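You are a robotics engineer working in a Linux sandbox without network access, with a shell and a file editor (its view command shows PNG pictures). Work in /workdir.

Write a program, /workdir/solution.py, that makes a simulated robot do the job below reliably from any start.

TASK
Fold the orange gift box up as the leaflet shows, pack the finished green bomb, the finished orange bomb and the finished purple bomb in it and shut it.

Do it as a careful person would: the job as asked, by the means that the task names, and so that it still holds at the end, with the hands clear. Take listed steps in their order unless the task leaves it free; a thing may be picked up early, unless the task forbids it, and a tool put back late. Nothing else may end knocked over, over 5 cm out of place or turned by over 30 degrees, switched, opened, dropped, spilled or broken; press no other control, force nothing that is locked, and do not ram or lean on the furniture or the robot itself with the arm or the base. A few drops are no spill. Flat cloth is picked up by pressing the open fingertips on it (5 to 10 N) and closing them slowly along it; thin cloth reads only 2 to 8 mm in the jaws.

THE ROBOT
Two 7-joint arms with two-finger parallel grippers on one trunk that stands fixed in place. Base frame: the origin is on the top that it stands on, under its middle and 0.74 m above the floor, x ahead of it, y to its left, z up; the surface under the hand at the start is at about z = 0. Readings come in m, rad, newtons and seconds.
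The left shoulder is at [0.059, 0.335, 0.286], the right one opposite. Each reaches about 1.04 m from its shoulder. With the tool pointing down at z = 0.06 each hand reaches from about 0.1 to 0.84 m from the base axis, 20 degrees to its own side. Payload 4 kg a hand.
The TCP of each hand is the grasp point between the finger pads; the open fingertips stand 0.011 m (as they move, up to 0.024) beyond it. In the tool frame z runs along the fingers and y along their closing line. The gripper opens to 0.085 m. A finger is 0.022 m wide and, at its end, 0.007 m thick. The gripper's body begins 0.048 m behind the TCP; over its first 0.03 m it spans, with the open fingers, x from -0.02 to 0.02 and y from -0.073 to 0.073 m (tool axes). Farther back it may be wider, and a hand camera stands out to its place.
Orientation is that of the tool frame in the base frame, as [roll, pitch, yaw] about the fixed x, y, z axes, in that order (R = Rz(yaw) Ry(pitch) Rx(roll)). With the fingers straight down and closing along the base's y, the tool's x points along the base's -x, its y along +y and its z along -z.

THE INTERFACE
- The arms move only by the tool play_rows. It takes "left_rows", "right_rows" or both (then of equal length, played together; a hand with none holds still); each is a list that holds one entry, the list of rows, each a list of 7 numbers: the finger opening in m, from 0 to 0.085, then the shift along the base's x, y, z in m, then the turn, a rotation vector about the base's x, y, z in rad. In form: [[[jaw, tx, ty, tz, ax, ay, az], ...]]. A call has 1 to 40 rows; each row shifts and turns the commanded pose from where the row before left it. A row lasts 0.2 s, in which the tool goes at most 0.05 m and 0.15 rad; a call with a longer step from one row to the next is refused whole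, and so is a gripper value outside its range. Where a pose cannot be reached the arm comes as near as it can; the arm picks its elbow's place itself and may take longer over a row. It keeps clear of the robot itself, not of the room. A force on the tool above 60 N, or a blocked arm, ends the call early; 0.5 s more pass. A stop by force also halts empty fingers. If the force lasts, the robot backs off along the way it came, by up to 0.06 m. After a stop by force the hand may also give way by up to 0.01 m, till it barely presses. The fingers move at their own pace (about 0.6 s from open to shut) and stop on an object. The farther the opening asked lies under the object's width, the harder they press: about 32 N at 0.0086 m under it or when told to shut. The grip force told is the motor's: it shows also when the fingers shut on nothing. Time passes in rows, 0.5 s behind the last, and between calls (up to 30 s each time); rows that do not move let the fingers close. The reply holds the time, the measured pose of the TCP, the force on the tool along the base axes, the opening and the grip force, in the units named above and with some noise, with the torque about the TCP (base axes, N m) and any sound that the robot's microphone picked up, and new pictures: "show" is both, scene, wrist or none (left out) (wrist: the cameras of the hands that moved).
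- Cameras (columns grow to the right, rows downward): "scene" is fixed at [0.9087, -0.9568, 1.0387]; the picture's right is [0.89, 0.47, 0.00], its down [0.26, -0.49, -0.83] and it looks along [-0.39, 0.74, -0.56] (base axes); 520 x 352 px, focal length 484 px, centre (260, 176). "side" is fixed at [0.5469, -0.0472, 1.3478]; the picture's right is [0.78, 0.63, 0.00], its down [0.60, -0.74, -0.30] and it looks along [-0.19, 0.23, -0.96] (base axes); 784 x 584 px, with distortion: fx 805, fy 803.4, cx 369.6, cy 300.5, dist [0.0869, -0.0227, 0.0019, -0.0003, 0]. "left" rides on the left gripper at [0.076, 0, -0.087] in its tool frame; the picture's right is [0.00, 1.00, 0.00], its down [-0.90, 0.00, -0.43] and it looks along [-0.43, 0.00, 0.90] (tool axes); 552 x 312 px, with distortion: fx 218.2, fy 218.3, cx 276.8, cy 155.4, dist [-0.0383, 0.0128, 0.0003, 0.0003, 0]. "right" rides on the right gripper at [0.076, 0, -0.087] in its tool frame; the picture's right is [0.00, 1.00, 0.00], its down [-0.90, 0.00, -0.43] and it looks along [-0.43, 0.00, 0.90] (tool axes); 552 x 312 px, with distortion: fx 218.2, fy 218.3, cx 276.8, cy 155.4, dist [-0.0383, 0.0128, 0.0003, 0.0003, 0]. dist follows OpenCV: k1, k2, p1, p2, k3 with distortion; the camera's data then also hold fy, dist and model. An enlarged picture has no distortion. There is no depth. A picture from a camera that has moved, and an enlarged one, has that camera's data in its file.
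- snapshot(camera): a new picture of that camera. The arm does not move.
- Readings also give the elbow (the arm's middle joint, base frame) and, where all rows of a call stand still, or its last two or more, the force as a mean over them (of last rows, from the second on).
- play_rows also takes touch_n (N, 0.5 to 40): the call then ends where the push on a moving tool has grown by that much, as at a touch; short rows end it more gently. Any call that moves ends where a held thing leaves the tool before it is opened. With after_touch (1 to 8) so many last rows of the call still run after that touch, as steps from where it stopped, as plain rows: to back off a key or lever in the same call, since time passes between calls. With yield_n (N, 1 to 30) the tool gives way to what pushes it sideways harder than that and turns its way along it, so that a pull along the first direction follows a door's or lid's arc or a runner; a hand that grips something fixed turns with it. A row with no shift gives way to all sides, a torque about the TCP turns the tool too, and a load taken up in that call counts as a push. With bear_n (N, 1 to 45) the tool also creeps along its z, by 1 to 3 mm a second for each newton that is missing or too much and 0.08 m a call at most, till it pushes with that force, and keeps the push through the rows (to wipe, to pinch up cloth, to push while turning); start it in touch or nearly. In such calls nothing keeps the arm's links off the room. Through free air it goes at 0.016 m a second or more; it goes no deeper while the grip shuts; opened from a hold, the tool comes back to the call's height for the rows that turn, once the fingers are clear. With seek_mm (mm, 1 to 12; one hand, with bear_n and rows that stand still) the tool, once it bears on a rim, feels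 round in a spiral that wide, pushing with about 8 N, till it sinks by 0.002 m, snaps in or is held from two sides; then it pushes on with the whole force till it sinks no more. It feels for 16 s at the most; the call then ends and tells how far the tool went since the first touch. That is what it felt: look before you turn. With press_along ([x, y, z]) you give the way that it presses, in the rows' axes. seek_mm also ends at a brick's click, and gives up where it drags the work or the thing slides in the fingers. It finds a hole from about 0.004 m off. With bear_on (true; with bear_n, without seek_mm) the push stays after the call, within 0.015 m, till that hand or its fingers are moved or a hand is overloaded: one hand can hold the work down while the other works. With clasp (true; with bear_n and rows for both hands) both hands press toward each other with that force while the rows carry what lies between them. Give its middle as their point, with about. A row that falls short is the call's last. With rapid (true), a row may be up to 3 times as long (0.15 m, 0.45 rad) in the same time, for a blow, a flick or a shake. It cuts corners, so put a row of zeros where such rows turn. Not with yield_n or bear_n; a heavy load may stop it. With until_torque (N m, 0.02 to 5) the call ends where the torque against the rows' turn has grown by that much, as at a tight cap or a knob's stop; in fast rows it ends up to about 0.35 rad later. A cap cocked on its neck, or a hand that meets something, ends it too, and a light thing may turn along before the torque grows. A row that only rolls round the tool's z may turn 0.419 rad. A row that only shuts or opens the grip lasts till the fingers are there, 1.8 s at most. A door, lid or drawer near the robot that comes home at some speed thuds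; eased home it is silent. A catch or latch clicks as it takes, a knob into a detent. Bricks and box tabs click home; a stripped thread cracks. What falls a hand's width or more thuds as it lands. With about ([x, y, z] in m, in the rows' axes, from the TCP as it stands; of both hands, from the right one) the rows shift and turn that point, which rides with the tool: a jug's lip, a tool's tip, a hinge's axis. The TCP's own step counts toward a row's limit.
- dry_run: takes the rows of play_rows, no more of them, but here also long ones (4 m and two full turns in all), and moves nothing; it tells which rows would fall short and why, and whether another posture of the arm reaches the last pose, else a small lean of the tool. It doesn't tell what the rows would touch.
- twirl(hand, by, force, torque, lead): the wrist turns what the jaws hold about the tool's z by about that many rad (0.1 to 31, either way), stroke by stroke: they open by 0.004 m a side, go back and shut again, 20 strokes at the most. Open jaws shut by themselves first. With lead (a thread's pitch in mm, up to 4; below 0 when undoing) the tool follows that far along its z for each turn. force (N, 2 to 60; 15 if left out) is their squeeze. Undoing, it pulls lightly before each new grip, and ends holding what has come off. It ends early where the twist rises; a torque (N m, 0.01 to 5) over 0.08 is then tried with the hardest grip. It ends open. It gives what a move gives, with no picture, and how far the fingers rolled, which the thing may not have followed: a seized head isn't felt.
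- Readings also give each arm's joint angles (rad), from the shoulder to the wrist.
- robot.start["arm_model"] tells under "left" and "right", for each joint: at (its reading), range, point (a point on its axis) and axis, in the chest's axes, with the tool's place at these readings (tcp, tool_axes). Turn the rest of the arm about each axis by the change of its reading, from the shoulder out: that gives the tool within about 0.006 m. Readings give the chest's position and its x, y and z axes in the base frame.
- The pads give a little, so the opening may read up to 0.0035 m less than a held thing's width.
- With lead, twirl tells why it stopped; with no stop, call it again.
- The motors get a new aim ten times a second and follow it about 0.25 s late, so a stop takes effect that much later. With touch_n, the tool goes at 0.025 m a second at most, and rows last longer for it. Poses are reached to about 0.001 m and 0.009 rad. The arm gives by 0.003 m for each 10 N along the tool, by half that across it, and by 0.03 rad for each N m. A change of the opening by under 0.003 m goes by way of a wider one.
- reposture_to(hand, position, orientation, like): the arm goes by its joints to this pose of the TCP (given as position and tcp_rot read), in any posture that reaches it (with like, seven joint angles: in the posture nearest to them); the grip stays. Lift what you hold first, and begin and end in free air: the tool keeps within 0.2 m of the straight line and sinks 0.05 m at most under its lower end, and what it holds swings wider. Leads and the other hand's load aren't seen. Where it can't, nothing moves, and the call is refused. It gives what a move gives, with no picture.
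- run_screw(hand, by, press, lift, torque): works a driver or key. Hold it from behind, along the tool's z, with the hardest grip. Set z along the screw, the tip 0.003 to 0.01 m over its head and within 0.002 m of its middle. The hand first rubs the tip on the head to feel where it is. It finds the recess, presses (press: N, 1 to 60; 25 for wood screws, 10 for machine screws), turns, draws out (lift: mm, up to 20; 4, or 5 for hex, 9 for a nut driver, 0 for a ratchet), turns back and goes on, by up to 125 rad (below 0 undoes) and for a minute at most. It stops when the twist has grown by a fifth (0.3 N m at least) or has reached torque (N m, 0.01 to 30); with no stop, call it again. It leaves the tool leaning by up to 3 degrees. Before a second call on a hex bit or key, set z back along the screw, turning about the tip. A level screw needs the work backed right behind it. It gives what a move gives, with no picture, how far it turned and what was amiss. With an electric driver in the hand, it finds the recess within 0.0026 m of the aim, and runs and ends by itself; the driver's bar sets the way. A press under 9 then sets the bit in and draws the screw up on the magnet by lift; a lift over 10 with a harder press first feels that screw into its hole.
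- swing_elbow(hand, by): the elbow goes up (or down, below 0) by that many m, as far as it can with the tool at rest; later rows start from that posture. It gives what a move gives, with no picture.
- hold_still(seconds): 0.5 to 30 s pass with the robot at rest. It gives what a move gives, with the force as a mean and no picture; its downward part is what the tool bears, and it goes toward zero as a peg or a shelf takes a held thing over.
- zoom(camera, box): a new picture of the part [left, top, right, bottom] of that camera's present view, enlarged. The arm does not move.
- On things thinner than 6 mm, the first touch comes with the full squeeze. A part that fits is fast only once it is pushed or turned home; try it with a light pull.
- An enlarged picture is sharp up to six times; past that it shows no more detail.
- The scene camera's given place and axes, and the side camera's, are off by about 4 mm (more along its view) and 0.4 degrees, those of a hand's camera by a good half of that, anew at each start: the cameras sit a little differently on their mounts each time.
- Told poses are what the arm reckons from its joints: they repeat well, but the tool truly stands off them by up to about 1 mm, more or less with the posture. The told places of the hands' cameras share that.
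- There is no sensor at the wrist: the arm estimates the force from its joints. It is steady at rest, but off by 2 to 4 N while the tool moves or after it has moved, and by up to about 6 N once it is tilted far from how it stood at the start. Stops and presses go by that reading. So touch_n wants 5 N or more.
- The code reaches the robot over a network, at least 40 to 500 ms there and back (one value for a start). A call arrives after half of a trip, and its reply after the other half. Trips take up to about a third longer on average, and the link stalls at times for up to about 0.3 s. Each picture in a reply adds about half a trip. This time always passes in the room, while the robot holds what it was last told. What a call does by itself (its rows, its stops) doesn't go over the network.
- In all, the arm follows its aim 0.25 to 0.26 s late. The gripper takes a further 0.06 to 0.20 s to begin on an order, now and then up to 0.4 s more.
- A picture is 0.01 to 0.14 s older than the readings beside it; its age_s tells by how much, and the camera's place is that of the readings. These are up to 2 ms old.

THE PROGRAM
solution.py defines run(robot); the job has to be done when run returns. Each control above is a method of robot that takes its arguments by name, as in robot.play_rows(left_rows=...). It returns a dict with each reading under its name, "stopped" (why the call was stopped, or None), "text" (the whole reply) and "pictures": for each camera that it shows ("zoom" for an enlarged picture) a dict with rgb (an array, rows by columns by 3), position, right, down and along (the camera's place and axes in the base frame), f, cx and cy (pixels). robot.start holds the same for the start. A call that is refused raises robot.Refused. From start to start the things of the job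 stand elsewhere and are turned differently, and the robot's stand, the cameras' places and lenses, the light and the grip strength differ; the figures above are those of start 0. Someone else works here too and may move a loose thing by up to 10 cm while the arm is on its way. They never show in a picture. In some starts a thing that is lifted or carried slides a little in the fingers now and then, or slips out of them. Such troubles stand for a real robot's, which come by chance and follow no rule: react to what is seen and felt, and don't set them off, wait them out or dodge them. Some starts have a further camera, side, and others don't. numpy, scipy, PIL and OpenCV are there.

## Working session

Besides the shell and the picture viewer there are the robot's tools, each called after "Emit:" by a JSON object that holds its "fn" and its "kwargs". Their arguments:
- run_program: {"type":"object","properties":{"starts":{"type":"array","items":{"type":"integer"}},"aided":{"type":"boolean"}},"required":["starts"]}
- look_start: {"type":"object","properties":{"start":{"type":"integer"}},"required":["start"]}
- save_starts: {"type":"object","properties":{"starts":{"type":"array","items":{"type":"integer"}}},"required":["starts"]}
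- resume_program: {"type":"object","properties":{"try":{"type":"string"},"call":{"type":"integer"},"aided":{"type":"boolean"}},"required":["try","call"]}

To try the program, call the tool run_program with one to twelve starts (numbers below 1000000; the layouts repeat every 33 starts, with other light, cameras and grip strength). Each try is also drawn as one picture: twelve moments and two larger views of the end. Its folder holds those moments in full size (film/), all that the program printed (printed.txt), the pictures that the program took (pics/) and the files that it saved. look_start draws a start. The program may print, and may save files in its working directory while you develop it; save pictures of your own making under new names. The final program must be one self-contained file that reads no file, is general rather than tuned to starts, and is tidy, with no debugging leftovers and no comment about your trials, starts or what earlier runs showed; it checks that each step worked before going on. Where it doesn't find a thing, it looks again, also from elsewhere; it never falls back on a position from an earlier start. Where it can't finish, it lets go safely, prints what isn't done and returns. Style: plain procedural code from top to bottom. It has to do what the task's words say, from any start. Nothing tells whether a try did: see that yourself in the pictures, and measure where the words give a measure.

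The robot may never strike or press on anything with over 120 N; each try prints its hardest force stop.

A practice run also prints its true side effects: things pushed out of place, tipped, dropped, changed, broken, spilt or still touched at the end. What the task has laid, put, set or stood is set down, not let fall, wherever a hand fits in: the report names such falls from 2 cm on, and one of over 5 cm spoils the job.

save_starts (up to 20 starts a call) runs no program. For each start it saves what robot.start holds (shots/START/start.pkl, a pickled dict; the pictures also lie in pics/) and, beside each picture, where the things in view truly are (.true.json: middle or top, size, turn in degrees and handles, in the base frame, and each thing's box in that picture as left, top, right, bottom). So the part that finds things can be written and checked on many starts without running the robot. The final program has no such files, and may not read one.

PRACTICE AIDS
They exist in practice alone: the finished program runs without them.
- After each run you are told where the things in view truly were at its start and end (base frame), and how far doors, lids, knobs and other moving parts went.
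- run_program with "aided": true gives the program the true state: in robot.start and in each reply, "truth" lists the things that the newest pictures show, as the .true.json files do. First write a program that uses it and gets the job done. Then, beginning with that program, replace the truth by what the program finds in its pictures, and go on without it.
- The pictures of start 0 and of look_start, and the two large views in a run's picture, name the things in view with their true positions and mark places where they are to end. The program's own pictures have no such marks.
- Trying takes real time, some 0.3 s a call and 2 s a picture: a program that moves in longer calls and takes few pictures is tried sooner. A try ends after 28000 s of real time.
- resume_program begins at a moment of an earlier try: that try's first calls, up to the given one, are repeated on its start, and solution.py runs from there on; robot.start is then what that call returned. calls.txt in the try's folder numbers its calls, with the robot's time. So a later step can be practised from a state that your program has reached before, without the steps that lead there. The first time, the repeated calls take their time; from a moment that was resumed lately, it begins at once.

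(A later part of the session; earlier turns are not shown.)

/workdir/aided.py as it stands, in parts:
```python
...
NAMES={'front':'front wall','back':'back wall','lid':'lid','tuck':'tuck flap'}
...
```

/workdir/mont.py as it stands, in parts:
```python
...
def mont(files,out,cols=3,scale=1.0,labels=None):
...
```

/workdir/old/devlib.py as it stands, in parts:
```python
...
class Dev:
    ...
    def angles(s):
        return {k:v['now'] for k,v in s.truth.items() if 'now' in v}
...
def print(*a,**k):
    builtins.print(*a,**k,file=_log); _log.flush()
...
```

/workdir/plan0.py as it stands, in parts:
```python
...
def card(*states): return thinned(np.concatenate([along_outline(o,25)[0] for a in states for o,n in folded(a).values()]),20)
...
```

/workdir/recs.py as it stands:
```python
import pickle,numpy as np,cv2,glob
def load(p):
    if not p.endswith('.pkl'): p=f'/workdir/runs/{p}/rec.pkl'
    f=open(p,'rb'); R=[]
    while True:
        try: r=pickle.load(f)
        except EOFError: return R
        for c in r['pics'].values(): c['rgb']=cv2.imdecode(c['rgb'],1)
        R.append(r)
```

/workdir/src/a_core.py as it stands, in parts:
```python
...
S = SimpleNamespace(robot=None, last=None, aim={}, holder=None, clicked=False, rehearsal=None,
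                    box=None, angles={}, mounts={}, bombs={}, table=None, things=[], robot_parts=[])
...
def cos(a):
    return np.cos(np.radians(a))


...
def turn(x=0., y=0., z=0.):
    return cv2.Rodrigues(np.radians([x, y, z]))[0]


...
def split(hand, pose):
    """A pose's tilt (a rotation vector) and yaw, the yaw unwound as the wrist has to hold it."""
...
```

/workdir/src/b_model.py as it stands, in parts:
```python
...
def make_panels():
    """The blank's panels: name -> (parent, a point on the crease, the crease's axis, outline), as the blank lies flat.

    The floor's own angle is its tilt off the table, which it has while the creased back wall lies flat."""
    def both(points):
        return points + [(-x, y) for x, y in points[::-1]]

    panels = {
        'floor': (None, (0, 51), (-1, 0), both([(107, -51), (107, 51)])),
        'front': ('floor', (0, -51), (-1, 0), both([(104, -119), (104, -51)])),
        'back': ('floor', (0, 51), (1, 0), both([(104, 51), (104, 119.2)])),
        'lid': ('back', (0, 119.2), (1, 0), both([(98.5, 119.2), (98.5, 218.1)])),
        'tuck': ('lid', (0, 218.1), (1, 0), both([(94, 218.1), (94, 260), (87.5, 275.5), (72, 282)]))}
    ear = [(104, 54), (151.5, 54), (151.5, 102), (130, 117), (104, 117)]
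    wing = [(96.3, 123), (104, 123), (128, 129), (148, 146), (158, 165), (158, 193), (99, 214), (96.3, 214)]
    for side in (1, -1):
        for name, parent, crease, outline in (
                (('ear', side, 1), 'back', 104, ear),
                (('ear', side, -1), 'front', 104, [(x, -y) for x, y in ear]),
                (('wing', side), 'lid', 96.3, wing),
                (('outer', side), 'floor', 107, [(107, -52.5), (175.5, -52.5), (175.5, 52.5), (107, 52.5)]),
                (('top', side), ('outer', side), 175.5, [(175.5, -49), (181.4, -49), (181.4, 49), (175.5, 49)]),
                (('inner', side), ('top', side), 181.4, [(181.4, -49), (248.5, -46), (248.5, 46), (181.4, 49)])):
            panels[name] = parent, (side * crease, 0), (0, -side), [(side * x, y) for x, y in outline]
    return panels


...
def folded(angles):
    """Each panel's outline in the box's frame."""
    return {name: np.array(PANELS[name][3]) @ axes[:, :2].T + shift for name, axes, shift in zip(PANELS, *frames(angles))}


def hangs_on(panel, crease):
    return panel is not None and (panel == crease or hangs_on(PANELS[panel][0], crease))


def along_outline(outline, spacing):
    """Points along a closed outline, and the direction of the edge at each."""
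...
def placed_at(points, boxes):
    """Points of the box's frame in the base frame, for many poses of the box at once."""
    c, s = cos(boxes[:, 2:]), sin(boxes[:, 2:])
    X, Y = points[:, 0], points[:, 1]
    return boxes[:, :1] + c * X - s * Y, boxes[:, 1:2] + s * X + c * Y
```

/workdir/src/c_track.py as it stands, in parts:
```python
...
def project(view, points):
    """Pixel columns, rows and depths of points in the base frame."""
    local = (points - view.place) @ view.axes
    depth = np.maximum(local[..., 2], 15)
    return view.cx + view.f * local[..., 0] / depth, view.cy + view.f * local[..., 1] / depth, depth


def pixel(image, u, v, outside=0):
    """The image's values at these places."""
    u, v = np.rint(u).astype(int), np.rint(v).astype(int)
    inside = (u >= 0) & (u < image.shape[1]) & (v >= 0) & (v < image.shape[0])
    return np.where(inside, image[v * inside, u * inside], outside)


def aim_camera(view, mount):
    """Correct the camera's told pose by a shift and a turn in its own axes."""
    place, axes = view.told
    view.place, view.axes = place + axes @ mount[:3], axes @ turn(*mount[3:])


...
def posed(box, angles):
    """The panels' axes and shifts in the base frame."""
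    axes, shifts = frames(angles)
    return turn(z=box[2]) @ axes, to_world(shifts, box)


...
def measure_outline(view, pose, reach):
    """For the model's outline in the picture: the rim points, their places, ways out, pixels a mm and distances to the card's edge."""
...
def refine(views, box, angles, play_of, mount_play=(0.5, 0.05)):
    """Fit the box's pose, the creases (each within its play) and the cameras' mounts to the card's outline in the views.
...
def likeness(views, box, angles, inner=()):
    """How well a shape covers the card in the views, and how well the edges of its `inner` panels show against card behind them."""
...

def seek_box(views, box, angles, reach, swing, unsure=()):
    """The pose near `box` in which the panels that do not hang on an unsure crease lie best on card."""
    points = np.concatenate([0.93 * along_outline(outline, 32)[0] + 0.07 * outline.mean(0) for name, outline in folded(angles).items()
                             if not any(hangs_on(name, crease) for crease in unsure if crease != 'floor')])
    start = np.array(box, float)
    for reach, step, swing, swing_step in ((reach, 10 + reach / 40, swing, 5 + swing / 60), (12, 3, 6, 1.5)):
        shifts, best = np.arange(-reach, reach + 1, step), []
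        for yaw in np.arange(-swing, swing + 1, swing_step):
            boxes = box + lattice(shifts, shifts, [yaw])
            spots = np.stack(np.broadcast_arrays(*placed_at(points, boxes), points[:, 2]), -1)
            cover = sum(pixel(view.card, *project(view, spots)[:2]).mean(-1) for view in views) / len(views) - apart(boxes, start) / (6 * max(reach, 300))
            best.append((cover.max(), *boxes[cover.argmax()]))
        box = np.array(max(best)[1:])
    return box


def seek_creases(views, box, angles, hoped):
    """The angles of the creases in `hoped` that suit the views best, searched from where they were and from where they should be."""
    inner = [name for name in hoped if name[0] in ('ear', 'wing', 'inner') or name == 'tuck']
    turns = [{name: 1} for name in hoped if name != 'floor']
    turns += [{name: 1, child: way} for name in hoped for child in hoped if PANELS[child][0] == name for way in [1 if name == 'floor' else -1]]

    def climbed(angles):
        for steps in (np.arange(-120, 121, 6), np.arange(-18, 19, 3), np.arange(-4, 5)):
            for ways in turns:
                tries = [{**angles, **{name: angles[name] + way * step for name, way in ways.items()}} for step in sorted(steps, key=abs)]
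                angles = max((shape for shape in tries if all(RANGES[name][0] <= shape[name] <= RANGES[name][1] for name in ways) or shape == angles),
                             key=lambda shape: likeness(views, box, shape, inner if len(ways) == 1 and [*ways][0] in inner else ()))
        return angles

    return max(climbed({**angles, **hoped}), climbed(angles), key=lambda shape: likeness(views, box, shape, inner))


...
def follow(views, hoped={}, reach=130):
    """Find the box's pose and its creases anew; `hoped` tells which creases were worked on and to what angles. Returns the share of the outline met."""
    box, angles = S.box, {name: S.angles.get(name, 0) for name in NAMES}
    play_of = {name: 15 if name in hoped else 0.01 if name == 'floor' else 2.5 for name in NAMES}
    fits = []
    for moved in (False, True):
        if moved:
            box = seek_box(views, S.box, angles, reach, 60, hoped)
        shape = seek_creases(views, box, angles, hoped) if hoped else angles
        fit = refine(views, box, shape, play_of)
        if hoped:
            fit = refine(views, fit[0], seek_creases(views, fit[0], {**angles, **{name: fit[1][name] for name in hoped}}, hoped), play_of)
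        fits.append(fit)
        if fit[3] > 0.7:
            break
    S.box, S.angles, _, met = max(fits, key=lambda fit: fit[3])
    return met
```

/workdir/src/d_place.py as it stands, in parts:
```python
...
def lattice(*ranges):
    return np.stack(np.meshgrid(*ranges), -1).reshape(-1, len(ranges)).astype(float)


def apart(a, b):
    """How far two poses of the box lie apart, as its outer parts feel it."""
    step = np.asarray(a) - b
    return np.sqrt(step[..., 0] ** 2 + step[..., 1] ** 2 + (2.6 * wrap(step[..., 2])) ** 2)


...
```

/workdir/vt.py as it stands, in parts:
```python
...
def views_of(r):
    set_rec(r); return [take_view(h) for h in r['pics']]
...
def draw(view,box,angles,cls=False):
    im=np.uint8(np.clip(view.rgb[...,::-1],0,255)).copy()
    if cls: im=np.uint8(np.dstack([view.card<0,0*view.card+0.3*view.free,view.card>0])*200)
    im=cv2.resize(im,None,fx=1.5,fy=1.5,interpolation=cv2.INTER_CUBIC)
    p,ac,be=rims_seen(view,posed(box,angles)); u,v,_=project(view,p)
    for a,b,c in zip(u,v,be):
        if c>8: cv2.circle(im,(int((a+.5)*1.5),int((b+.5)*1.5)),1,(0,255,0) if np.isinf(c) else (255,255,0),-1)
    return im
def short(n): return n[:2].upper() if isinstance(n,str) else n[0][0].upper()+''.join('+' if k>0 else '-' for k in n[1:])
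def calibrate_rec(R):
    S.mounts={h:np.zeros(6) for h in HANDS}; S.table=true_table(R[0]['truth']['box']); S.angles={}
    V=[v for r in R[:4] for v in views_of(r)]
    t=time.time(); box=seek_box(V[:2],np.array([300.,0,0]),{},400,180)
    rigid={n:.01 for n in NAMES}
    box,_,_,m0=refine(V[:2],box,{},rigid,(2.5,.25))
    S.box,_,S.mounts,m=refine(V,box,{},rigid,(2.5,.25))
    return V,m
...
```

```bash
cd /workdir && python3 - <<'EOF'
s=open('src/c_track.py').read()
a=s.index('def seek_box('); b=s.index('def seek_creases(')
s=s[:a]+'''def seek_box(views, box, angles, reach, swing, unsure=()):
    """The pose near `box` in which the panels that do not hang on an unsure crease lie best on card."""
    def best_of(boxes, points):
        spots = np.stack(np.broadcast_arrays(*placed_at(points, boxes), points[:, 2]), -1)
        cover = sum(pixel(view.card, *project(view, spots)[:2]).mean(-1) for view in views)
        return cover.max(), boxes[cover.argmax()]

    outlines = [outline for name, outline in folded(angles).items() if not any(hangs_on(name, crease) for crease in unsure if crease != 'floor')]
    inner, outer = (np.concatenate([share * along_outline(outline, spacing)[0] + (1 - share) * outline.mean(0) for outline in outlines])
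                    for share, spacing in ((0.65, 45), (0.93, 28)))
    shifts, near = np.arange(-reach, reach + 1, 10 + reach / 50), np.arange(-16, 17, 4)
    covers, boxes = zip(*[best_of(box + lattice(shifts, shifts, [yaw]), inner) for yaw in np.arange(-swing, swing + 1, 6)])
    peaks = np.flatnonzero(covers == ndimage.maximum_filter1d(covers, 5))
    boxes = [best_of(boxes[peak] + lattice(near, near, np.arange(-8, 9, 2)), outer)[1] for peak in sorted(peaks, key=lambda peak: -covers[peak])[:4]]
    return max(boxes, key=lambda box: likeness(views, box, angles))


'''+s[b:]
open('src/c_track.py','w').write(s)
EOF
python3 vt.py 049_start0 049_start16 049_start6 049_start7 050_start0 050_start10 050_start6 057_start46 057_start47 057_start51 057_start54 057_start55 057_start58 057_start59 057_start63
```

```text
049_start0 err [-0.8  0.1  0.4] met 0.92 [ 0.  -1.1 -1.4 -0.6  1.9 -1.8] [ 0.4  2.  -4.2 -1.1 -0.7 -2.2] 1.5s
049_start16 err [0.6 0.5 0.4] met 0.85 [-1.6  0.7  0.   0.   0.9 -2.9] [ 1.1  2.3 -5.1 -1.6  1.8 -1.6] 1.5s
049_start6 err [ 0.9 -0.2 -0.2] met 0.93 [-2.4 -0.5 -2.7  0.3  1.5  3.8] [-1.5 -1.7  1.1 -0.1  1.9 -0.3] 1.4s
049_start7 err [-0.8 -1.5 -0.3] met 0.93 [ 1.9 -0.2 -4.8  0.7 -0.6  2.6] [ 2.3 -0.  -3.   0.4 -0.7  1.1] 1.4s
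050_start0 err [-0.8 -0.   0.4] met 0.92 [ 0.4 -0.8 -1.5 -0.3  1.4 -1.4] [ 0.6  1.8 -3.9 -1.4 -1.  -1.7] 1.5s
050_start10 err [-0.3  0.6  0.2] met 0.82 [-2.8  1.3 -5.2 -2.1  0.1  1.9] [ 1.4  0.7  2.1  1.3  1.2 -1.7] 1.4s
050_start6 err [ 0.7 -0.2 -0.2] met 0.93 [-2.7 -0.4 -2.8  0.1  1.8  3.9] [-1.5 -1.8  1.1 -0.5  1.9 -0.2] 1.6s
057_start46 err [-0.4  0.5 -0. ] met 0.94 [ 0.2 -0.3 -4.5  0.7  1.4  1. ] [ 1.6 -0.7  1.7  1.8  0.1  1.2] 1.4s
057_start47 err [-0.5 -0.6 -0.3] met 0.85 [-1.1  2.  -8.5 -1.   2.1 -0.9] [-3.6  0.1 -3.5 -1.1  1.4  0.2] 1.4s
057_start51 err [ 0.4 -1.5 -0.1] met 0.87 [ 1.   1.9 -8.3 -1.5  4.3 -1.8] [ 0.5  2.5 -0.  -3.3 -1.7 -4.2] 1.3s
057_start54 err [-1.7 -1.5  0. ] met 0.92 [-2.4  1.  -5.3 -2.1 -0.8 -0.6] [ 1.7  2.4 -1.3 -0.6  0.4 -0.9] 1.4s
057_start55 err [ 0.7 -0.6  0.5] met 0.71 [-2.3 -0.5  2.3  0.5 -2.1 -0.9] [ 2.7  0.3 -2.8 -0.4  1.1  0.4] 1.2s
057_start58 err [ 226.4 -325.8 -238.4] met 0.05 [-1.  -0.2  0.1 -0.5 -1.5 -0.5] [-0.2 -0.1 -0.1  0.  -0.1  0. ] 1.3s
057_start59 err [ 0.1 -0.1  0.5] met 0.92 [-0.4  1.7 -4.3 -1.8 -1.5 -0.1] [-1.   2.6  1.9 -2.8  1.1 -1.3] 1.3s
057_start63 err [-0.7  0.3  0. ] met 0.88 [ 0.4  0.1 -3.  -1.8  0.1  1.2] [ 4.9 -0.9  2.3 -0.7  0.6 -0.3] 1.3s
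```

```bash
cd /workdir && cat > vt2.py <<'EOF'
from vt import *
runs='049_start0 049_start16 049_start6 049_start7 050_start10 057_start46 057_start47 057_start51 057_start54 057_start55 057_start59 057_start63'.split()
acc=[]
for run in runs:
    R=load(run); V,m=calibrate_rec(R); pose=posed(S.box,{})
    for v in V:
        aim_camera(v,S.mounts[v.hand])
        rim,p,ac,sc,d,e=measure_outline(v,pose,3)
        acc+= [(r,dd,s) for r,dd,s in zip(rim,d,sc)]
acc=np.array(acc)
print('mean px',np.median(acc[:,1]))
for lo,hi in((0,.4),(.4,.5),(.5,.6),(.6,1),(1,3)):
    k=(acc[:,2]>lo)&(acc[:,2]<=hi); print(lo,hi,k.sum(),np.median(acc[k,1]) if k.any() else '')
key={}
for r,d,s in acc:
    r=int(r); key.setdefault((short(NAMES[RIM_PANEL[r]]),tuple(RIM_OUT[r,:2].round(1))),[]).append(d/s)
for k,v in key.items():
    if len(v)>30: print(k,len(v),'%.2f'%np.median(v))
EOF
python3 vt2.py
```

```text
mean px -0.1998189389705658
0 0.4 3034 -0.21489743888378143
0.4 0.5 7159 -0.2603723108768463
0.5 0.6 2803 -0.1214756965637207
0.6 1 850 0.1828032210469246
1 3 0 
('FR', (np.float64(0.0), np.float64(-1.0))) 1620 0.30
('E++', (np.float64(1.0), np.float64(0.0))) 376 -0.40
('E+-', (np.float64(1.0), np.float64(-0.0))) 379 -0.35
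('E+-', (np.float64(0.6), np.float64(-0.8))) 201 -1.05
('E+-', (np.float64(-0.0), np.float64(-1.0))) 184 0.08
('O+', (np.float64(0.0), np.float64(-1.0))) 229 -0.63
('O+', (np.float64(0.0), np.float64(1.0))) 217 -0.79
('T+', (np.float64(0.0), np.float64(-1.0))) 75 0.07
('T+', (np.float64(0.0), np.float64(1.0))) 70 -0.10
('I+', (np.float64(0.0), np.float64(-1.0))) 517 -0.60
('I+', (np.float64(1.0), np.float64(0.0))) 717 0.06
('I+', (np.float64(0.0), np.float64(1.0))) 499 -0.85
('E-+', (np.float64(-1.0), np.float64(-0.0))) 388 -0.37
('E-+', (np.float64(-0.6), np.float64(0.8))) 228 -1.26
('E-+', (np.float64(-0.0), np.float64(1.0))) 176 -0.66
('E--', (np.float64(-1.0), np.float64(0.0))) 369 -0.32
('E--', (np.float64(-0.6), np.float64(-0.8))) 202 -1.09
('E--', (np.float64(0.0), np.float64(-1.0))) 208 0.06
('W-', (np.float64(-0.2), np.float64(-1.0))) 177 -2.59
('W-', (np.float64(-0.6), np.float64(-0.8))) 219 -3.94
('W-', (np.float64(-0.9), np.float64(-0.5))) 146 -2.77
('W-', (np.float64(-1.0), np.float64(-0.0))) 207 -0.97
('W-', (np.float64(-0.3), np.float64(0.9))) 473 -0.27
('O-', (np.float64(-0.0), np.float64(-1.0))) 222 -0.68
('O-', (np.float64(-0.0), np.float64(1.0))) 229 -0.63
('T-', (np.float64(-0.0), np.float64(-1.0))) 73 0.05
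('T-', (np.float64(-0.0), np.float64(1.0))) 78 -0.21
('I-', (np.float64(-0.0), np.float64(-1.0))) 474 -0.73
('I-', (np.float64(-1.0), np.float64(-0.0))) 665 -0.02
('I-', (np.float64(-0.0), np.float64(1.0))) 533 -0.70
('LI', (np.float64(1.0), np.float64(0.0))) 35 0.58
('LI', (np.float64(0.0), np.float64(1.0))) 47 1.34
('TU', (np.float64(1.0), np.float64(0.0))) 329 -1.01
('TU', (np.float64(-1.0), np.float64(0.0))) 289 -1.08
('E++', (np.float64(0.6), np.float64(0.8))) 224 -1.25
('E++', (np.float64(0.0), np.float64(1.0))) 182 -0.82
('W+', (np.float64(0.2), np.float64(-1.0))) 186 -2.46
('W+', (np.float64(0.6), np.float64(-0.8))) 224 -3.76
('W+', (np.float64(0.9), np.float64(-0.5))) 146 -2.59
('W+', (np.float64(1.0), np.float64(0.0))) 207 -0.70
('W+', (np.float64(0.3), np.float64(0.9))) 480 -0.34
('TU', (np.float64(0.0), np.float64(1.0))) 861 0.30
('TU', (np.float64(-0.4), np.float64(0.9))) 99 0.54
('TU', (np.float64(-0.9), np.float64(0.4))) 106 -0.07
('TU', (np.float64(0.9), np.float64(0.4))) 122 -0.20
('TU', (np.float64(0.4), np.float64(0.9))) 119 0.50
```

```bash
cd /workdir && python3 - <<'EOF'
s=open('src/b_model.py').read()
s=s.replace("both([(94, 218.1), (94, 260), (87.5, 275.5), (72, 282)])","both([(93, 218.1), (93, 260), (87.2, 275.8), (72, 282.4)])")
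s=s.replace("ear = [(104, 54), (151.5, 54), (151.5, 102), (130, 117), (104, 117)]","ear = [(104, 54), (151.3, 54), (151.3, 101), (129, 116.6), (104, 116.6)]")
s=s.replace("[(96.3, 123), (104, 123), (128, 129), (148, 146), (158, 165), (158, 193), (99, 214), (96.3, 214)]","[(96.3, 124), (104, 124.5), (126.5, 132.5), (145, 148.5), (157.3, 169), (157.3, 193), (99, 214), (96.3, 214)]")
s=s.replace("[(107, -52.5), (175.5, -52.5), (175.5, 52.5), (107, 52.5)]","[(107, -52), (175.5, -52), (175.5, 52), (107, 52)]")
s=s.replace("[(181.4, -49), (248.5, -46), (248.5, 46), (181.4, 49)]","[(181.4, -48.4), (248.8, -45.4), (248.8, 45.4), (181.4, 48.4)]")
s=s.replace("both([(104, -119), (104, -51)])","both([(104, -119.4), (104, -51)])")
open('src/b_model.py','w').write(s)
EOF
python3 vt2.py | awk '{print $1,$2,$3,$4,$5}' | sed 's/np.float64//g' | column -c 200; python3 vt.py 049_start0 049_start16 049_start6 049_start7 050_start10 057_start46 057_start47 057_start51 057_start54 057_start55 057_start59 057_start63
```

```text
049_start0 err [-0.7  0.1  0.4] met 0.96 [ 0.2 -0.8 -1.4 -0.2  1.7 -2. ] [-0.6  2.2 -4.3 -1.1  0.1 -1.5] 1.7s
049_start16 err [0.8 0.4 0.4] met 0.90 [-1.3  0.5  0.6  0.   0.8 -2.7] [ 0.5  2.6 -4.9 -1.2  2.3 -1.6] 1.8s
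049_start6 err [ 0.9 -0.2 -0.2] met 0.97 [-1.8 -0.4 -2.6  0.1  1.1  3.4] [-1.2 -1.4  1.1  0.1  1.7 -0.4] 1.7s
049_start7 err [-0.7 -1.4 -0.3] met 0.98 [ 2.5 -0.5 -4.6  0.5 -1.1  2.7] [ 1.7  0.2 -2.7  0.8 -0.3  1. ] 1.7s
050_start10 err [-0.3  0.7  0.2] met 0.85 [-3.1  1.5 -5.  -1.7  0.5  1.7] [ 0.7  0.7  2.4  1.2  1.7 -1.5] 1.7s
057_start46 err [-0.4  0.7 -0.1] met 0.98 [ 0.5 -0.4 -4.5  0.8  0.9  1.2] [ 0.9 -1.   1.9  1.5  0.4  1.4] 1.7s
057_start47 err [-0.2 -0.8 -0.3] met 0.88 [-0.   1.6 -8.6 -1.5  1.4 -1.8] [-2.5 -0.1 -3.  -0.9  0.4  0.2] 1.7s
057_start51 err [ 0.4 -1.5 -0.1] met 0.90 [ 2.   1.4 -8.3 -1.8  3.5 -2.1] [-0.4  1.9 -0.  -3.7 -0.9 -4. ] 1.7s
057_start54 err [-1.6 -1.4  0. ] met 0.97 [-1.6  0.9 -5.2 -2.1 -1.4 -0.8] [ 1.1  2.2 -1.1 -0.8  0.7 -0.4] 1.7s
057_start55 err [ 0.6 -0.4  0.4] met 0.74 [-2.3 -0.6  2.5  0.7 -2.3 -0.5] [ 1.8  0.4 -2.8 -0.3  1.8  0.7] 1.5s
057_start59 err [ 0.1 -0.   0.5] met 0.95 [-0.6  2.8 -3.9 -0.6 -1.2 -0.4] [ 0.1  2.1  2.4 -3.2 -0.  -1.5] 1.5s
057_start63 err [-0.7  0.3 -0. ] met 0.91 [ 0.9 -1.  -2.8 -2.6 -0.3  1.2] [ 3.7 -1.2  2.3 -0.9  1.6  0.1] 1.4sbash: column: command not found
```

```bash
cd /workdir && cat > vt3.py <<'EOF'
from vt import *
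R=load(sys.argv[1])
for i,r in enumerate(R):
    t=r['truth']
    print(i,r['tag'],''.join(h[0] for h in r['pics']),[short(c) for c in r['arg']] if isinstance(r['arg'],tuple) else r['arg'],t['box'],t['tilt'],' '.join('%s=%.0f%s'%(short(k),v,'' if k in r['fresh'] else '?') for k,v in t['angles'].items() if abs(v)>1.5))
EOF
python3 vt3.py 057_start46
```

```text
0 survey lr None [309. -44. 117.] 0 
1 calibrate lr None [309. -44. 117.] 0 
2 calibrate lr None [309. -44. 117.] 0 
3 calibrate lr None [309. -44. 117.] 0 
4 above lr None [321. -65. 119.] 0 
5 above lr None [ 382. -133.  104.] 0 
6 above lr None [ 403. -187.   93.] 0 
7 look lr [] [ 403. -187.   93.] 0 
8 look r [] [ 404. -189.   93.] 0 
9 look lr ['FR'] [ 404. -189.   93.] 0 FR=19
10 look lr [] [ 404. -189.   93.] 0 FR=19
11 look r [] [ 404. -190.   93.] 0 FR=19
12 look lr ['FR', 'BA', 'LI'] [ 400. -190.   93.] 23 FR=22 BA=23?
13 look lr [] [ 400. -190.   93.] 23 FR=22 BA=23?
14 look l [] [ 405. -190.   93.] 0 FR=22 BA=21 T-=-2 I-=2
15 look lr ['BA', 'LI'] [ 407. -191.   93.] 0 FR=21? BA=92? TU=-3 E++=-23 E-+=-23
16 look lr [] [ 407. -191.   93.] 0 FR=21? BA=92? TU=-3 E++=-23 E-+=-23
17 look l [] [ 407. -191.   93.] 0 FR=21 BA=92 TU=-3 E++=-23? E-+=-23 T-=-2 I-=2
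18 look lr ['FR'] [ 407. -191.   93.] 0 FR=90? BA=92? TU=-3 E++=-23 E+-=-13 E-+=-23 E--=-13
19 look lr [] [ 409. -247.   88.] 0 FR=89? BA=90? TU=-3 E++=-23 E+-=-13 E-+=-23 E--=-13
20 look l [] [ 409. -247.   88.] 0 FR=89 BA=90 TU=-3? E++=-23 E+-=-13 E-+=-23 E--=-13
21 look lr ['E++', 'E+-', 'FR', 'BA'] [ 410. -247.   88.] 0 FR=82? BA=83? TU=-3 E++=91 E+-=96 E-+=-23 E--=-13
22 look lr [] [ 353. -188.   92.] 0 FR=90? BA=83? TU=-3 E++=91 E+-=96 E-+=-23 E--=-13
23 look r [] [ 354. -188.   92.] 0 FR=90 BA=83 TU=-3? E++=91 E+-=96 E-+=-23 E--=-13
24 look lr ['E-+', 'E--', 'FR', 'BA'] [ 355. -189.   92.] 0 FR=84? BA=83? TU=-3 E++=91 E+-=96 E-+=95 E--=93
25 look lr [] [ 355. -189.   92.] 0 FR=84? BA=83? TU=-3 E++=91 E+-=96 E-+=95 E--=93
26 look r [] [ 355. -190.   92.] 0 FR=84 BA=83 TU=-3? E++=91 E+-=96 E-+=95 E--=93
27 look lr ['O-', 'FR', 'BA'] [ 357. -191.   92.] 0 FR=84? BA=83? TU=-3 E++=90 E+-=96 E-+=95 E--=93 O-=8? T-=8 I-=6
28 look lr [] [ 357. -191.   92.] 0 FR=84? BA=83? TU=-3 E++=90 E+-=96 E-+=95 E--=93 O-=8? T-=8 I-=6
29 look r [] [ 357. -191.   92.] 0 FR=84 BA=83 TU=-3? E++=90 E+-=96 E-+=95 E--=93 O-=8? T-=8? I-=6?
30 look lr ['FR', 'BA'] [ 357. -192.   92.] 0 FR=90? BA=89? TU=-4 E++=90 E+-=96 E-+=95 E--=93 O-=8? T-=8 I-=6
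31 look lr [] [ 357. -192.   92.] 0 FR=90? BA=89? TU=-4 E++=90 E+-=96 E-+=95 E--=93 O-=8? T-=8 I-=6
32 look r [] [ 357. -192.   92.] 0 FR=90 BA=88 TU=-4? E++=90 E+-=96 E-+=95 E--=93 O-=8? T-=8? I-=6?
33 look lr ['O-', 'T-', 'I-', 'FR', 'BA'] [ 359. -194.   92.] 0 FR=90? BA=88? TU=-4 E++=90 E+-=96 E-+=90? E--=90 O-=90 T-=84 I-=95
34 look lr [] [ 359. -194.   92.] 0 FR=90? BA=88? TU=-4 E++=90 E+-=96 E-+=90? E--=90 O-=90 T-=84 I-=95
35 look l [] [ 359. -194.   92.] 0 FR=90 BA=88 TU=-4? E++=90 E+-=96 E-+=90 E--=90 O-=90 T-=84 I-=95
36 look lr ['O+', 'FR', 'BA'] [ 360. -191.   92.] 0 FR=90? BA=88? TU=-4 E++=90 E+-=96 O+=13? T+=6 E-+=90? E--=90 O-=90 T-=84 I-=95
37 look lr [] [ 360. -191.   92.] 0 FR=90? BA=88? TU=-4 E++=90 E+-=96 O+=13? T+=6 E-+=90? E--=90 O-=90 T-=84 I-=95
38 look l [] [ 360. -190.   92.] 0 FR=90 BA=88 TU=-4? E++=90 E+-=96 O+=13? T+=6? E-+=90 E--=90 O-=90 T-=84 I-=95
39 look lr ['O+', 'T+', 'I+', 'FR', 'BA'] [ 362. -188.   92.] 0 FR=90? BA=88? TU=-4 E++=90? E+-=90 O+=90 T+=83 I+=96 E-+=89? E--=90 O-=90 T-=84 I-=95
40 look lr [] [ 376. -201.   88.] 0 FR=90? BA=88? TU=-4 E++=90? E+-=90 O+=90 T+=83 I+=96 E-+=89? E--=90 O-=90 T-=84 I-=95
41 look l [] [ 376. -201.   88.] 0 FR=90 BA=88 TU=-4? E++=90? E+-=90 O+=90 T+=83? I+=96 E-+=89 E--=90 O-=90 T-=84 I-=95
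42 look lr ['W+'] [ 377. -201.   88.] 0 FR=90? BA=89? TU=-4 E++=90? E+-=90 W+=100 O+=90 T+=83 I+=96 E-+=90? E--=90 O-=90 T-=84 I-=95
43 look lr [] [ 355. -188.   92.] 0 FR=90? BA=89? TU=-4 E++=90? E+-=90 W+=100 O+=90 T+=83 I+=96 E-+=90? E--=90 O-=90 T-=84 I-=95
44 look r [] [ 355. -188.   92.] 0 FR=90 BA=89 TU=-4? E++=90 E+-=90 W+=100 O+=90 T+=83 I+=96 E-+=90? E--=90 O-=90? T-=84? I-=95
45 look lr ['W-'] [ 356. -188.   92.] 0 FR=90? BA=91? TU=-4 E++=90? E+-=90 W+=100 O+=90 T+=83 I+=96 E-+=90? E--=90 W-=101 O-=90 T-=84 I-=95
46 look lr [] [ 356. -188.   92.] 0 FR=90? BA=91? TU=-4 E++=90? E+-=90 W+=100 O+=90 T+=83 I+=96 E-+=90? E--=90 W-=101 O-=90 T-=84 I-=95
47 look r [] [ 356. -189.   92.] 0 FR=90 BA=91 TU=-4? E++=90 E+-=90 W+=100 O+=90 T+=83 I+=96 E-+=90? E--=90 W-=101? O-=90? T-=84? I-=95
48 look lr ['LI', 'TU'] [ 357. -190.   92.] 0 FR=90? BA=86? LI=-24? TU=92? E++=90? E+-=90 W+=100 O+=90 T+=83 I+=96 E-+=90 E--=90 W-=101 O-=90 T-=84 I-=95
49 look lr [] [ 346. -140.   99.] 0 FR=90? BA=86? LI=-24? TU=45? E++=90? E+-=90 W+=100 O+=90 T+=83 I+=96 E-+=90 E--=90 W-=101 O-=90 T-=84 I-=95
50 bomb l green [ 346. -140.   99.] 0 FR=90? BA=86? LI=-24 TU=45 E++=90? E+-=90? W+=100? O+=90? T+=83? I+=96? E-+=90 E--=90 W-=101 O-=90 T-=84 I-=95
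51 bomb l green [ 346. -140.   99.] 0 FR=90? BA=86? LI=-24 TU=45 E++=90? E+-=90? W+=100? O+=90 T+=83 I+=96? E-+=90 E--=90 W-=101 O-=90 T-=84 I-=95
52 bomb l green [ 346. -140.   99.] 0 FR=90? BA=86? LI=-24 TU=45 E++=90? E+-=90? W+=100? O+=90 T+=83 I+=96? E-+=90 E--=90 W-=101 O-=90 T-=84 I-=95
53 bomb lr green [ 346. -140.   99.] 0 FR=90 BA=86? LI=-24 TU=45? E++=90? E+-=90 W+=100 O+=90 T+=83 I+=96 E-+=90? E--=90 W-=101 O-=90? T-=84 I-=95
54 look lr [] [ 346. -140.   99.] 0 FR=90? BA=86? LI=-24? TU=45? E++=90? E+-=90 W+=100 O+=90 T+=83 I+=96 E-+=90 E--=90 W-=101 O-=90 T-=84 I-=95
55 bomb l orange [ 346. -140.   99.] 0 FR=90? BA=86? LI=-24? TU=45 E++=90? E+-=90 W+=100 O+=90 T+=83 I+=96 E-+=90 E--=90? W-=101 O-=90 T-=84 I-=95?
56 bomb l orange [ 346. -140.   99.] 0 FR=90? BA=86? LI=-24? TU=45 E++=90 E+-=90 W+=100 O+=90 T+=83 I+=96 E-+=90 E--=90? W-=101 O-=90? T-=84 I-=95?
57 bomb lr orange [ 346. -139.   99.] 0 FR=90 BA=86? LI=-24 TU=45 E++=90? E+-=90 W+=100 O+=90? T+=84 I+=96? E-+=90? E--=90 W-=101 O-=90 T-=84 I-=95
58 look lr [] [ 346. -139.   99.] 0 FR=90? BA=86? LI=-24? TU=45? E++=90? E+-=90 W+=100 O+=90 T+=84 I+=96 E-+=90 E--=90 W-=101 O-=90 T-=84 I-=95
59 bomb r purple [ 346. -139.   99.] 0 FR=90 BA=86 LI=-24 TU=45 E++=90 E+-=90 W+=100 O+=90 T+=84 I+=96 E-+=90? E--=90? W-=101? O-=90? T-=84? I-=95?
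60 bomb r purple [ 346. -139.   99.] 0 FR=90 BA=86 LI=-24 TU=45 E++=90 E+-=90 W+=100 O+=90 T+=84 I+=96 E-+=90? E--=90? W-=101? O-=90? T-=84? I-=95?
61 bomb lr purple [ 346. -138.   99.] 0 FR=90 BA=86? LI=-24 TU=45? E++=90? E+-=90 W+=100 O+=90 T+=84 I+=96 E-+=90? E--=90 W-=101 O-=90? T-=84 I-=95
62 look lr [] [ 346. -138.   99.] 0 FR=90? BA=86? LI=-24? TU=45? E++=90? E+-=90 W+=100 O+=90 T+=84 I+=96 E-+=90 E--=90 W-=101 O-=90 T-=84 I-=95
63 look lr ['LI', 'TU'] [ 347. -138.  100.] 0 FR=88? BA=90? LI=34? TU=68 E++=90? E+-=90 W+=95 O+=90 T+=84 I+=96 E-+=90? E--=90 W-=101 O-=90 T-=84 I-=95
64 look lr [] [ 347. -138.  100.] 0 FR=88? BA=90? LI=34? TU=68 E++=90? E+-=90 W+=95 O+=90 T+=84 I+=96 E-+=90? E--=90 W-=101 O-=90 T-=84 I-=95
65 look lr ['LI', 'TU'] [ 347. -137.  101.] 0 FR=88? BA=90? LI=74? TU=102? E++=90? E+-=90 W+=89 O+=90 T+=84 I+=96 E-+=90 E--=89 W-=99 O-=90 T-=84 I-=95
66 look lr [] [ 347. -137.  101.] 0 FR=88? BA=90? LI=74? TU=102? E++=90? E+-=90 W+=89 O+=90 T+=84 I+=96 E-+=90 E--=89 W-=99 O-=90 T-=84 I-=95
67 look lr ['LI', 'TU'] [ 351. -137.  101.] 0 FR=88? BA=91? LI=91? TU=88? E++=90? E+-=90 W+=89 O+=90 T+=84 I+=95 E-+=90 E--=89 W-=91 O-=90 T-=84 I-=95
```

```bash
cd /workdir && python3 - <<'EOF'
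s=open('src/c_track.py').read()
s=s.replace('''    """The pose near `box` in which the panels that do not hang on an unsure crease lie best on card."""''','''    """A few poses near `box` in which the panels that do not hang on an unsure crease lie well on card."""''')
s=s.replace('''    boxes = [best_of(boxes[peak] + lattice(near, near, np.arange(-8, 9, 2)), outer)[1] for peak in sorted(peaks, key=lambda peak: -covers[peak])[:4]]
    return max(boxes, key=lambda box: likeness(views, box, angles))
''','''    return [best_of(boxes[peak] + lattice(near, near, np.arange(-8, 9, 2)), outer)[1] for peak in sorted(peaks, key=lambda peak: -covers[peak])[:5]]
''')
s=s.replace("box = seek_box(views, S.box, angles, reach, 60, hoped)","box = max(seek_box(views, S.box, angles, reach, 60, hoped), key=lambda box: likeness(views, box, angles))")
open('src/c_track.py','w').write(s)
s=open('vt.py').read()
s=s.replace('''    t=time.time(); box=seek_box(V[:2],np.array([300.,0,0]),{},400,180)
    rigid={n:.01 for n in NAMES}
    box,_,_,m0=refine(V[:2],box,{},rigid,(2.5,.25))
''','''    rigid={n:.01 for n in NAMES}
    box,_,_,m0=max((refine(V[:2],box,{},rigid,(2.5,.25)) for box in seek_box(V[:2],np.array([300.,0,0]),{},400,180)),key=lambda f:f[3])
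''')
open('vt.py','w').write(s)
EOF
cat > vt4.py <<'EOF'
"""sequential tracking: vt4.py RUN [draw indices]"""
from vt import *
def hoped_of(r):
    a=r['arg'] if isinstance(r['arg'],tuple) else (); g=lambda n:S.angles.get(n,0)
    if r['holder'] and g('floor')>2 and list(r['pics'])!=LASTH[0]: return {'floor':0}
    if r['holder']: LASTH[0]=list(r['pics'])
    if not a: return {}
    if a==('front',): return {'front':20} if g('back')<50 else {'front':90,('ear',1,-1):-13,('ear',-1,-1):-13}
    if a==('front','back','lid'): return {'front':22,'back':23,'floor':23}
    if a==('back','lid'): return {'back':92,'lid':0,('ear',1,1):-23,('ear',-1,1):-23}
    if a[0][0]=='ear': return {a[0]:93,a[1]:93,'front':84,'back':84}
    if a[0][0]=='outer' and len(a)==3: s=a[0][1]; return {a[0]:10,('top',s):7,('inner',s):3}
    if a==('front','back'): return {'front':90,'back':88}
    if a[0][0]=='outer': return {a[0]:90,a[1]:84,a[2]:95}
    if a[0][0]=='wing': return {a[0]:100}
    if g('tuck')<20: return {'lid':-24,'tuck':45,'back':87}
    if g('lid')<0: return {'lid':25,'tuck':68,'back':90}
    return {'lid':91,'tuck':88}
LASTH=[None]
if __name__=='__main__':
    run=sys.argv[1]; show=[int(a) for a in sys.argv[2:]]; R=load(run); calibrate_rec(R); ims=[]
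    for i,r in enumerate(R):
        if i<4 or r['tag']=='bomb': continue
        tr=r['truth']; t=time.time()
        if apart(r['prior'][0],R[i-1]['truth']['box'])>1 and R[i-1]['tag']!='calibrate' or r['tag']=='above': S.box=r['prior'][0]
        V=views_of(r); h=hoped_of(r); met=follow(V,h)
        tb=tr['box']+[*(turn(z=tr['box'][2])@[0,-51*(1-cos(tr['tilt'])),0])[:2],0]; ta={**tr['angles'],'floor':tr['tilt']}
        print(i,r['tag'][0],''.join(k[0] for k in r['pics']),S.box-tb,'%.2f'%met,'%.1fs'%(time.time()-t),' '.join('%s%s=%.0f/%.0f'%('*'*(k in h),short(k),S.angles[k],v) for k,v in ta.items() if abs(v-S.angles[k])>5 or k in h or k in('front','back') and abs(v-S.angles[k])>1.5))
        if i in show: ims+=[draw(v,S.box,S.angles) for v in V]
        if apart(S.box,tb)>12: S.box=tb; print('   reset box')
        for k,v in ta.items():
            if abs(v-S.angles[k])>25 and i!=48: S.angles[k]=v
    if ims: mont(ims,'v/a.png',2,1,['']*len(ims))
EOF
python3 vt.py 057_start58; python3 vt4.py 057_start46
```

```text
057_start58 err [-1.9 -1.3  0.2] met 0.93 [-2.6  1.5  0.   0.7 -0.3 -1.1] [-0.9  0.1  0.4 -0.4  2.8 -4.9] 2.1s
4 a lr [-0.3 -0.1 -0.2] 0.98 0.1s 
5 a lr [ 0.2  0.5 -0.1] 0.78 0.1s FR=2/0
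6 a lr [0.5 0.2 0.1] 0.80 0.1s FR=4/0
7 l lr [-0.1 -0.   0. ] 0.79 0.1s FR=6/0
8 l r [ 0.3 -0.1  0.1] 0.90 0.0s FR=6/0
9 l lr [0.  0.2 0. ] 0.79 0.3s *FR=12/19
10 l lr [-0.2  0.3 -0. ] 0.78 0.1s FR=11/19
11 l r [ 0.4 -0.2  0.1] 0.84 0.0s FR=12/19
12 l lr [ 0.6 -0.1  0. ] 0.80 0.8s *FR=22/22 *BA=23/23 *FL=22/23
13 l lr [ 0.5 -0.1  0. ] 0.82 0.1s 
14 l l [ 0.   1.  -0.1] 0.58 0.2s FR=19/22 *FL=-0/0
15 l lr [-0.4  0.1 -0.6] 0.77 2.0s FR=15/21 *BA=90/92 *LI=5/1 *E++=-20/-23 *E-+=-20/-23
16 l lr [-0.2  0.1 -0.6] 0.78 0.1s FR=14/21 BA=90/92
17 l l [ 0.9  0.3 -0.4] 0.51 0.1s FR=13/21 BA=89/92
18 l lr [-0.7  0.4 -0.4] 0.85 1.5s *FR=86/90 BA=90/92 *E+-=-8/-13 *E--=-4/-13
19 l lr [-0.4  0.5 -0.1] 0.89 0.1s FR=86/89 BA=88/90 E--=-8/-13
20 l l [-0.1  0.3 -0.2] 0.77 0.0s FR=86/89 E+-=-6/-13 E--=-8/-13
21 l lr [-0.2  0.7 -0.1] 0.91 1.7s *FR=82/82 *BA=82/83 *E++=98/91 *E+-=99/96
22 l lr [-0.2  0.9 -0.1] 0.95 0.1s E++=98/91
23 l r [-1.3  1.1 -0.1] 0.92 0.0s E++=98/91
24 l lr [ 0.1  0.  -0.3] 0.94 1.6s *FR=86/84 *BA=82/83 E++=98/91 *E-+=102/95 *E--=85/93
25 l lr [ 0.3 -0.1 -0.3] 0.95 0.1s FR=87/84 E++=98/91 E-+=101/95 E--=85/93
26 l r [ 0.7  1.4 -0.7] 0.88 0.0s E++=99/91 E-+=102/95 E--=85/93
27 l lr [ 0.1  1.  -0.4] 0.96 0.9s FR=87/84 E++=99/90 E-+=102/95 E--=85/93 *O-=13/8 *T-=6/8 *I-=-2/6
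28 l lr [ 0.2  0.8 -0.4] 0.95 0.1s FR=88/84 E++=99/90 E-+=102/95 E--=85/93 I-=-1/6
29 l r [-0.1  1.9 -0.4] 0.91 0.0s BA=81/83 E++=100/90 E-+=102/95 E--=85/93 I-=-1/6
30 l lr [ 0.1  0.9 -0.4] 0.97 0.5s *FR=91/90 *BA=88/89 E++=100/90 E-+=102/95 E--=85/93 I-=-0/6
31 l lr [-0.2  0.7 -0.4] 0.95 0.1s E++=100/90 E-+=103/95 E--=85/93 I-=1/6
32 l r [-0.7  1.8 -0.3] 0.89 0.0s E++=101/90 E-+=103/95 E--=85/93 I-=0/6
33 l lr [-1.1  0.8 -0.6] 0.98 1.2s E++=101/90 E-+=103/90 E--=85/90 *O-=93/90 *T-=61/84 *I-=60/95
34 l lr [-0.9  0.9 -0.6] 0.96 0.1s E++=101/90 E-+=102/90 E--=84/90 T-=60/84
35 l l [-0.3  0.1 -0.7] 0.87 0.0s E++=101/90 E-+=102/90 E--=84/90 T-=60/84
36 l lr [-0.8  0.6 -0.3] 0.96 0.9s E++=102/90 *O+=14/13 *T+=3/6 *I+=-0/1 E-+=102/90 E--=84/90 T-=59/84
37 l lr [-0.6  0.8 -0.3] 0.95 0.1s E++=102/90 E-+=102/90 E--=84/90 T-=59/84
38 l l [ 0.2 -0.3 -0.3] 0.87 0.0s E++=102/90 E-+=102/90 E--=84/90
39 l lr [-0.9  0.5  0.2] 0.98 1.1s E++=102/90 E+-=99/90 *O+=94/90 *T+=58/83 *I+=60/96 E-+=102/89 E--=84/90
40 l lr [-0.6  1.2 -0.2] 0.96 0.1s E++=102/90 E+-=99/90 E-+=102/89 E--=83/90
41 l l [-0.3 -0.2 -0.2] 0.81 0.0s BA=87/88 E++=101/90 E+-=99/90 E-+=102/89 E--=83/90
42 l lr [-0.6  0.6 -0.1] 0.94 0.5s BA=88/89 E++=101/90 E+-=99/90 *W+=102/100 E-+=102/90 E--=83/90
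43 l lr [-1.2  1.   0.2] 0.96 0.1s BA=88/89 E++=101/90 E+-=99/90 E-+=102/90 E--=83/90
44 l r [-1.5  2.2  0.3] 0.98 0.0s BA=87/89 E++=101/90 E+-=99/90 E-+=101/90 E--=83/90
45 l lr [-1.3  0.5  0.2] 0.90 0.5s E++=101/90 E+-=99/90 E-+=101/90 E--=84/90 *W-=87/101
46 l lr [-1.4  0.4  0.2] 0.90 0.1s E++=101/90 E+-=99/90 E-+=101/90 E--=83/90 W-=87/101
47 l r [-1.4  2.4  0.3] 0.98 0.0s E++=101/90 E+-=99/90 E-+=101/90 E--=83/90 W-=87/101
48 l lr [-0.6  0.7 -0. ] 0.94 1.3s *BA=87/86 *LI=-26/-24 *TU=47/92 E++=101/90 E+-=99/90 E-+=101/90 E--=84/90 W-=88/101
49 l lr [-0.7  0.2 -0.3] 0.94 0.1s E++=100/90 E+-=99/90 E-+=101/90 E--=84/90 W-=90/101
54 l lr [-0.7  0.4 -0.3] 0.93 0.1s E++=100/90 E+-=99/90 E-+=101/90 E--=84/90 W-=93/101
58 l lr [-0.9  1.  -0.1] 0.93 0.1s E++=100/90 E+-=99/90 E-+=101/90 E--=83/90 W-=94/101
62 l lr [-0.9  0.1 -0.1] 0.94 0.1s E++=100/90 E+-=100/90 E-+=100/90 E--=83/90 W-=95/101
63 l lr [-1.1  0.3 -0.4] 0.95 1.3s FR=90/88 *BA=91/90 *LI=32/34 *TU=70/68 E++=100/90 E+-=100/90 W+=100/95 E-+=100/90 E--=83/90 W-=95/101
64 l lr [-1.1  0.3 -0.4] 0.95 0.1s FR=90/88 E++=100/90 E+-=100/90 W+=100/95 E-+=100/90 E--=83/90 W-=96/101
65 l lr [-0.6  0.2  0.2] 0.96 0.9s FR=91/88 *LI=74/74 *TU=118/102 E++=100/90 E+-=100/90 W+=100/89 E-+=100/90 E--=83/89
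66 l lr [-0.7  0.3  0.2] 0.96 0.1s FR=92/88 TU=118/102 E++=100/90 E+-=100/90 W+=100/89 E-+=100/90 E--=83/89
67 l lr [-0.9  0.9  0. ] 0.98 0.9s *LI=87/91 *TU=90/88 E++=100/90 E+-=100/90 W+=100/89 E-+=100/90 E--=83/89
```

```bash
cd /workdir && python3 vt4.py 057_start46 9 24 33 > /dev/null
```

```text
(no output)
```

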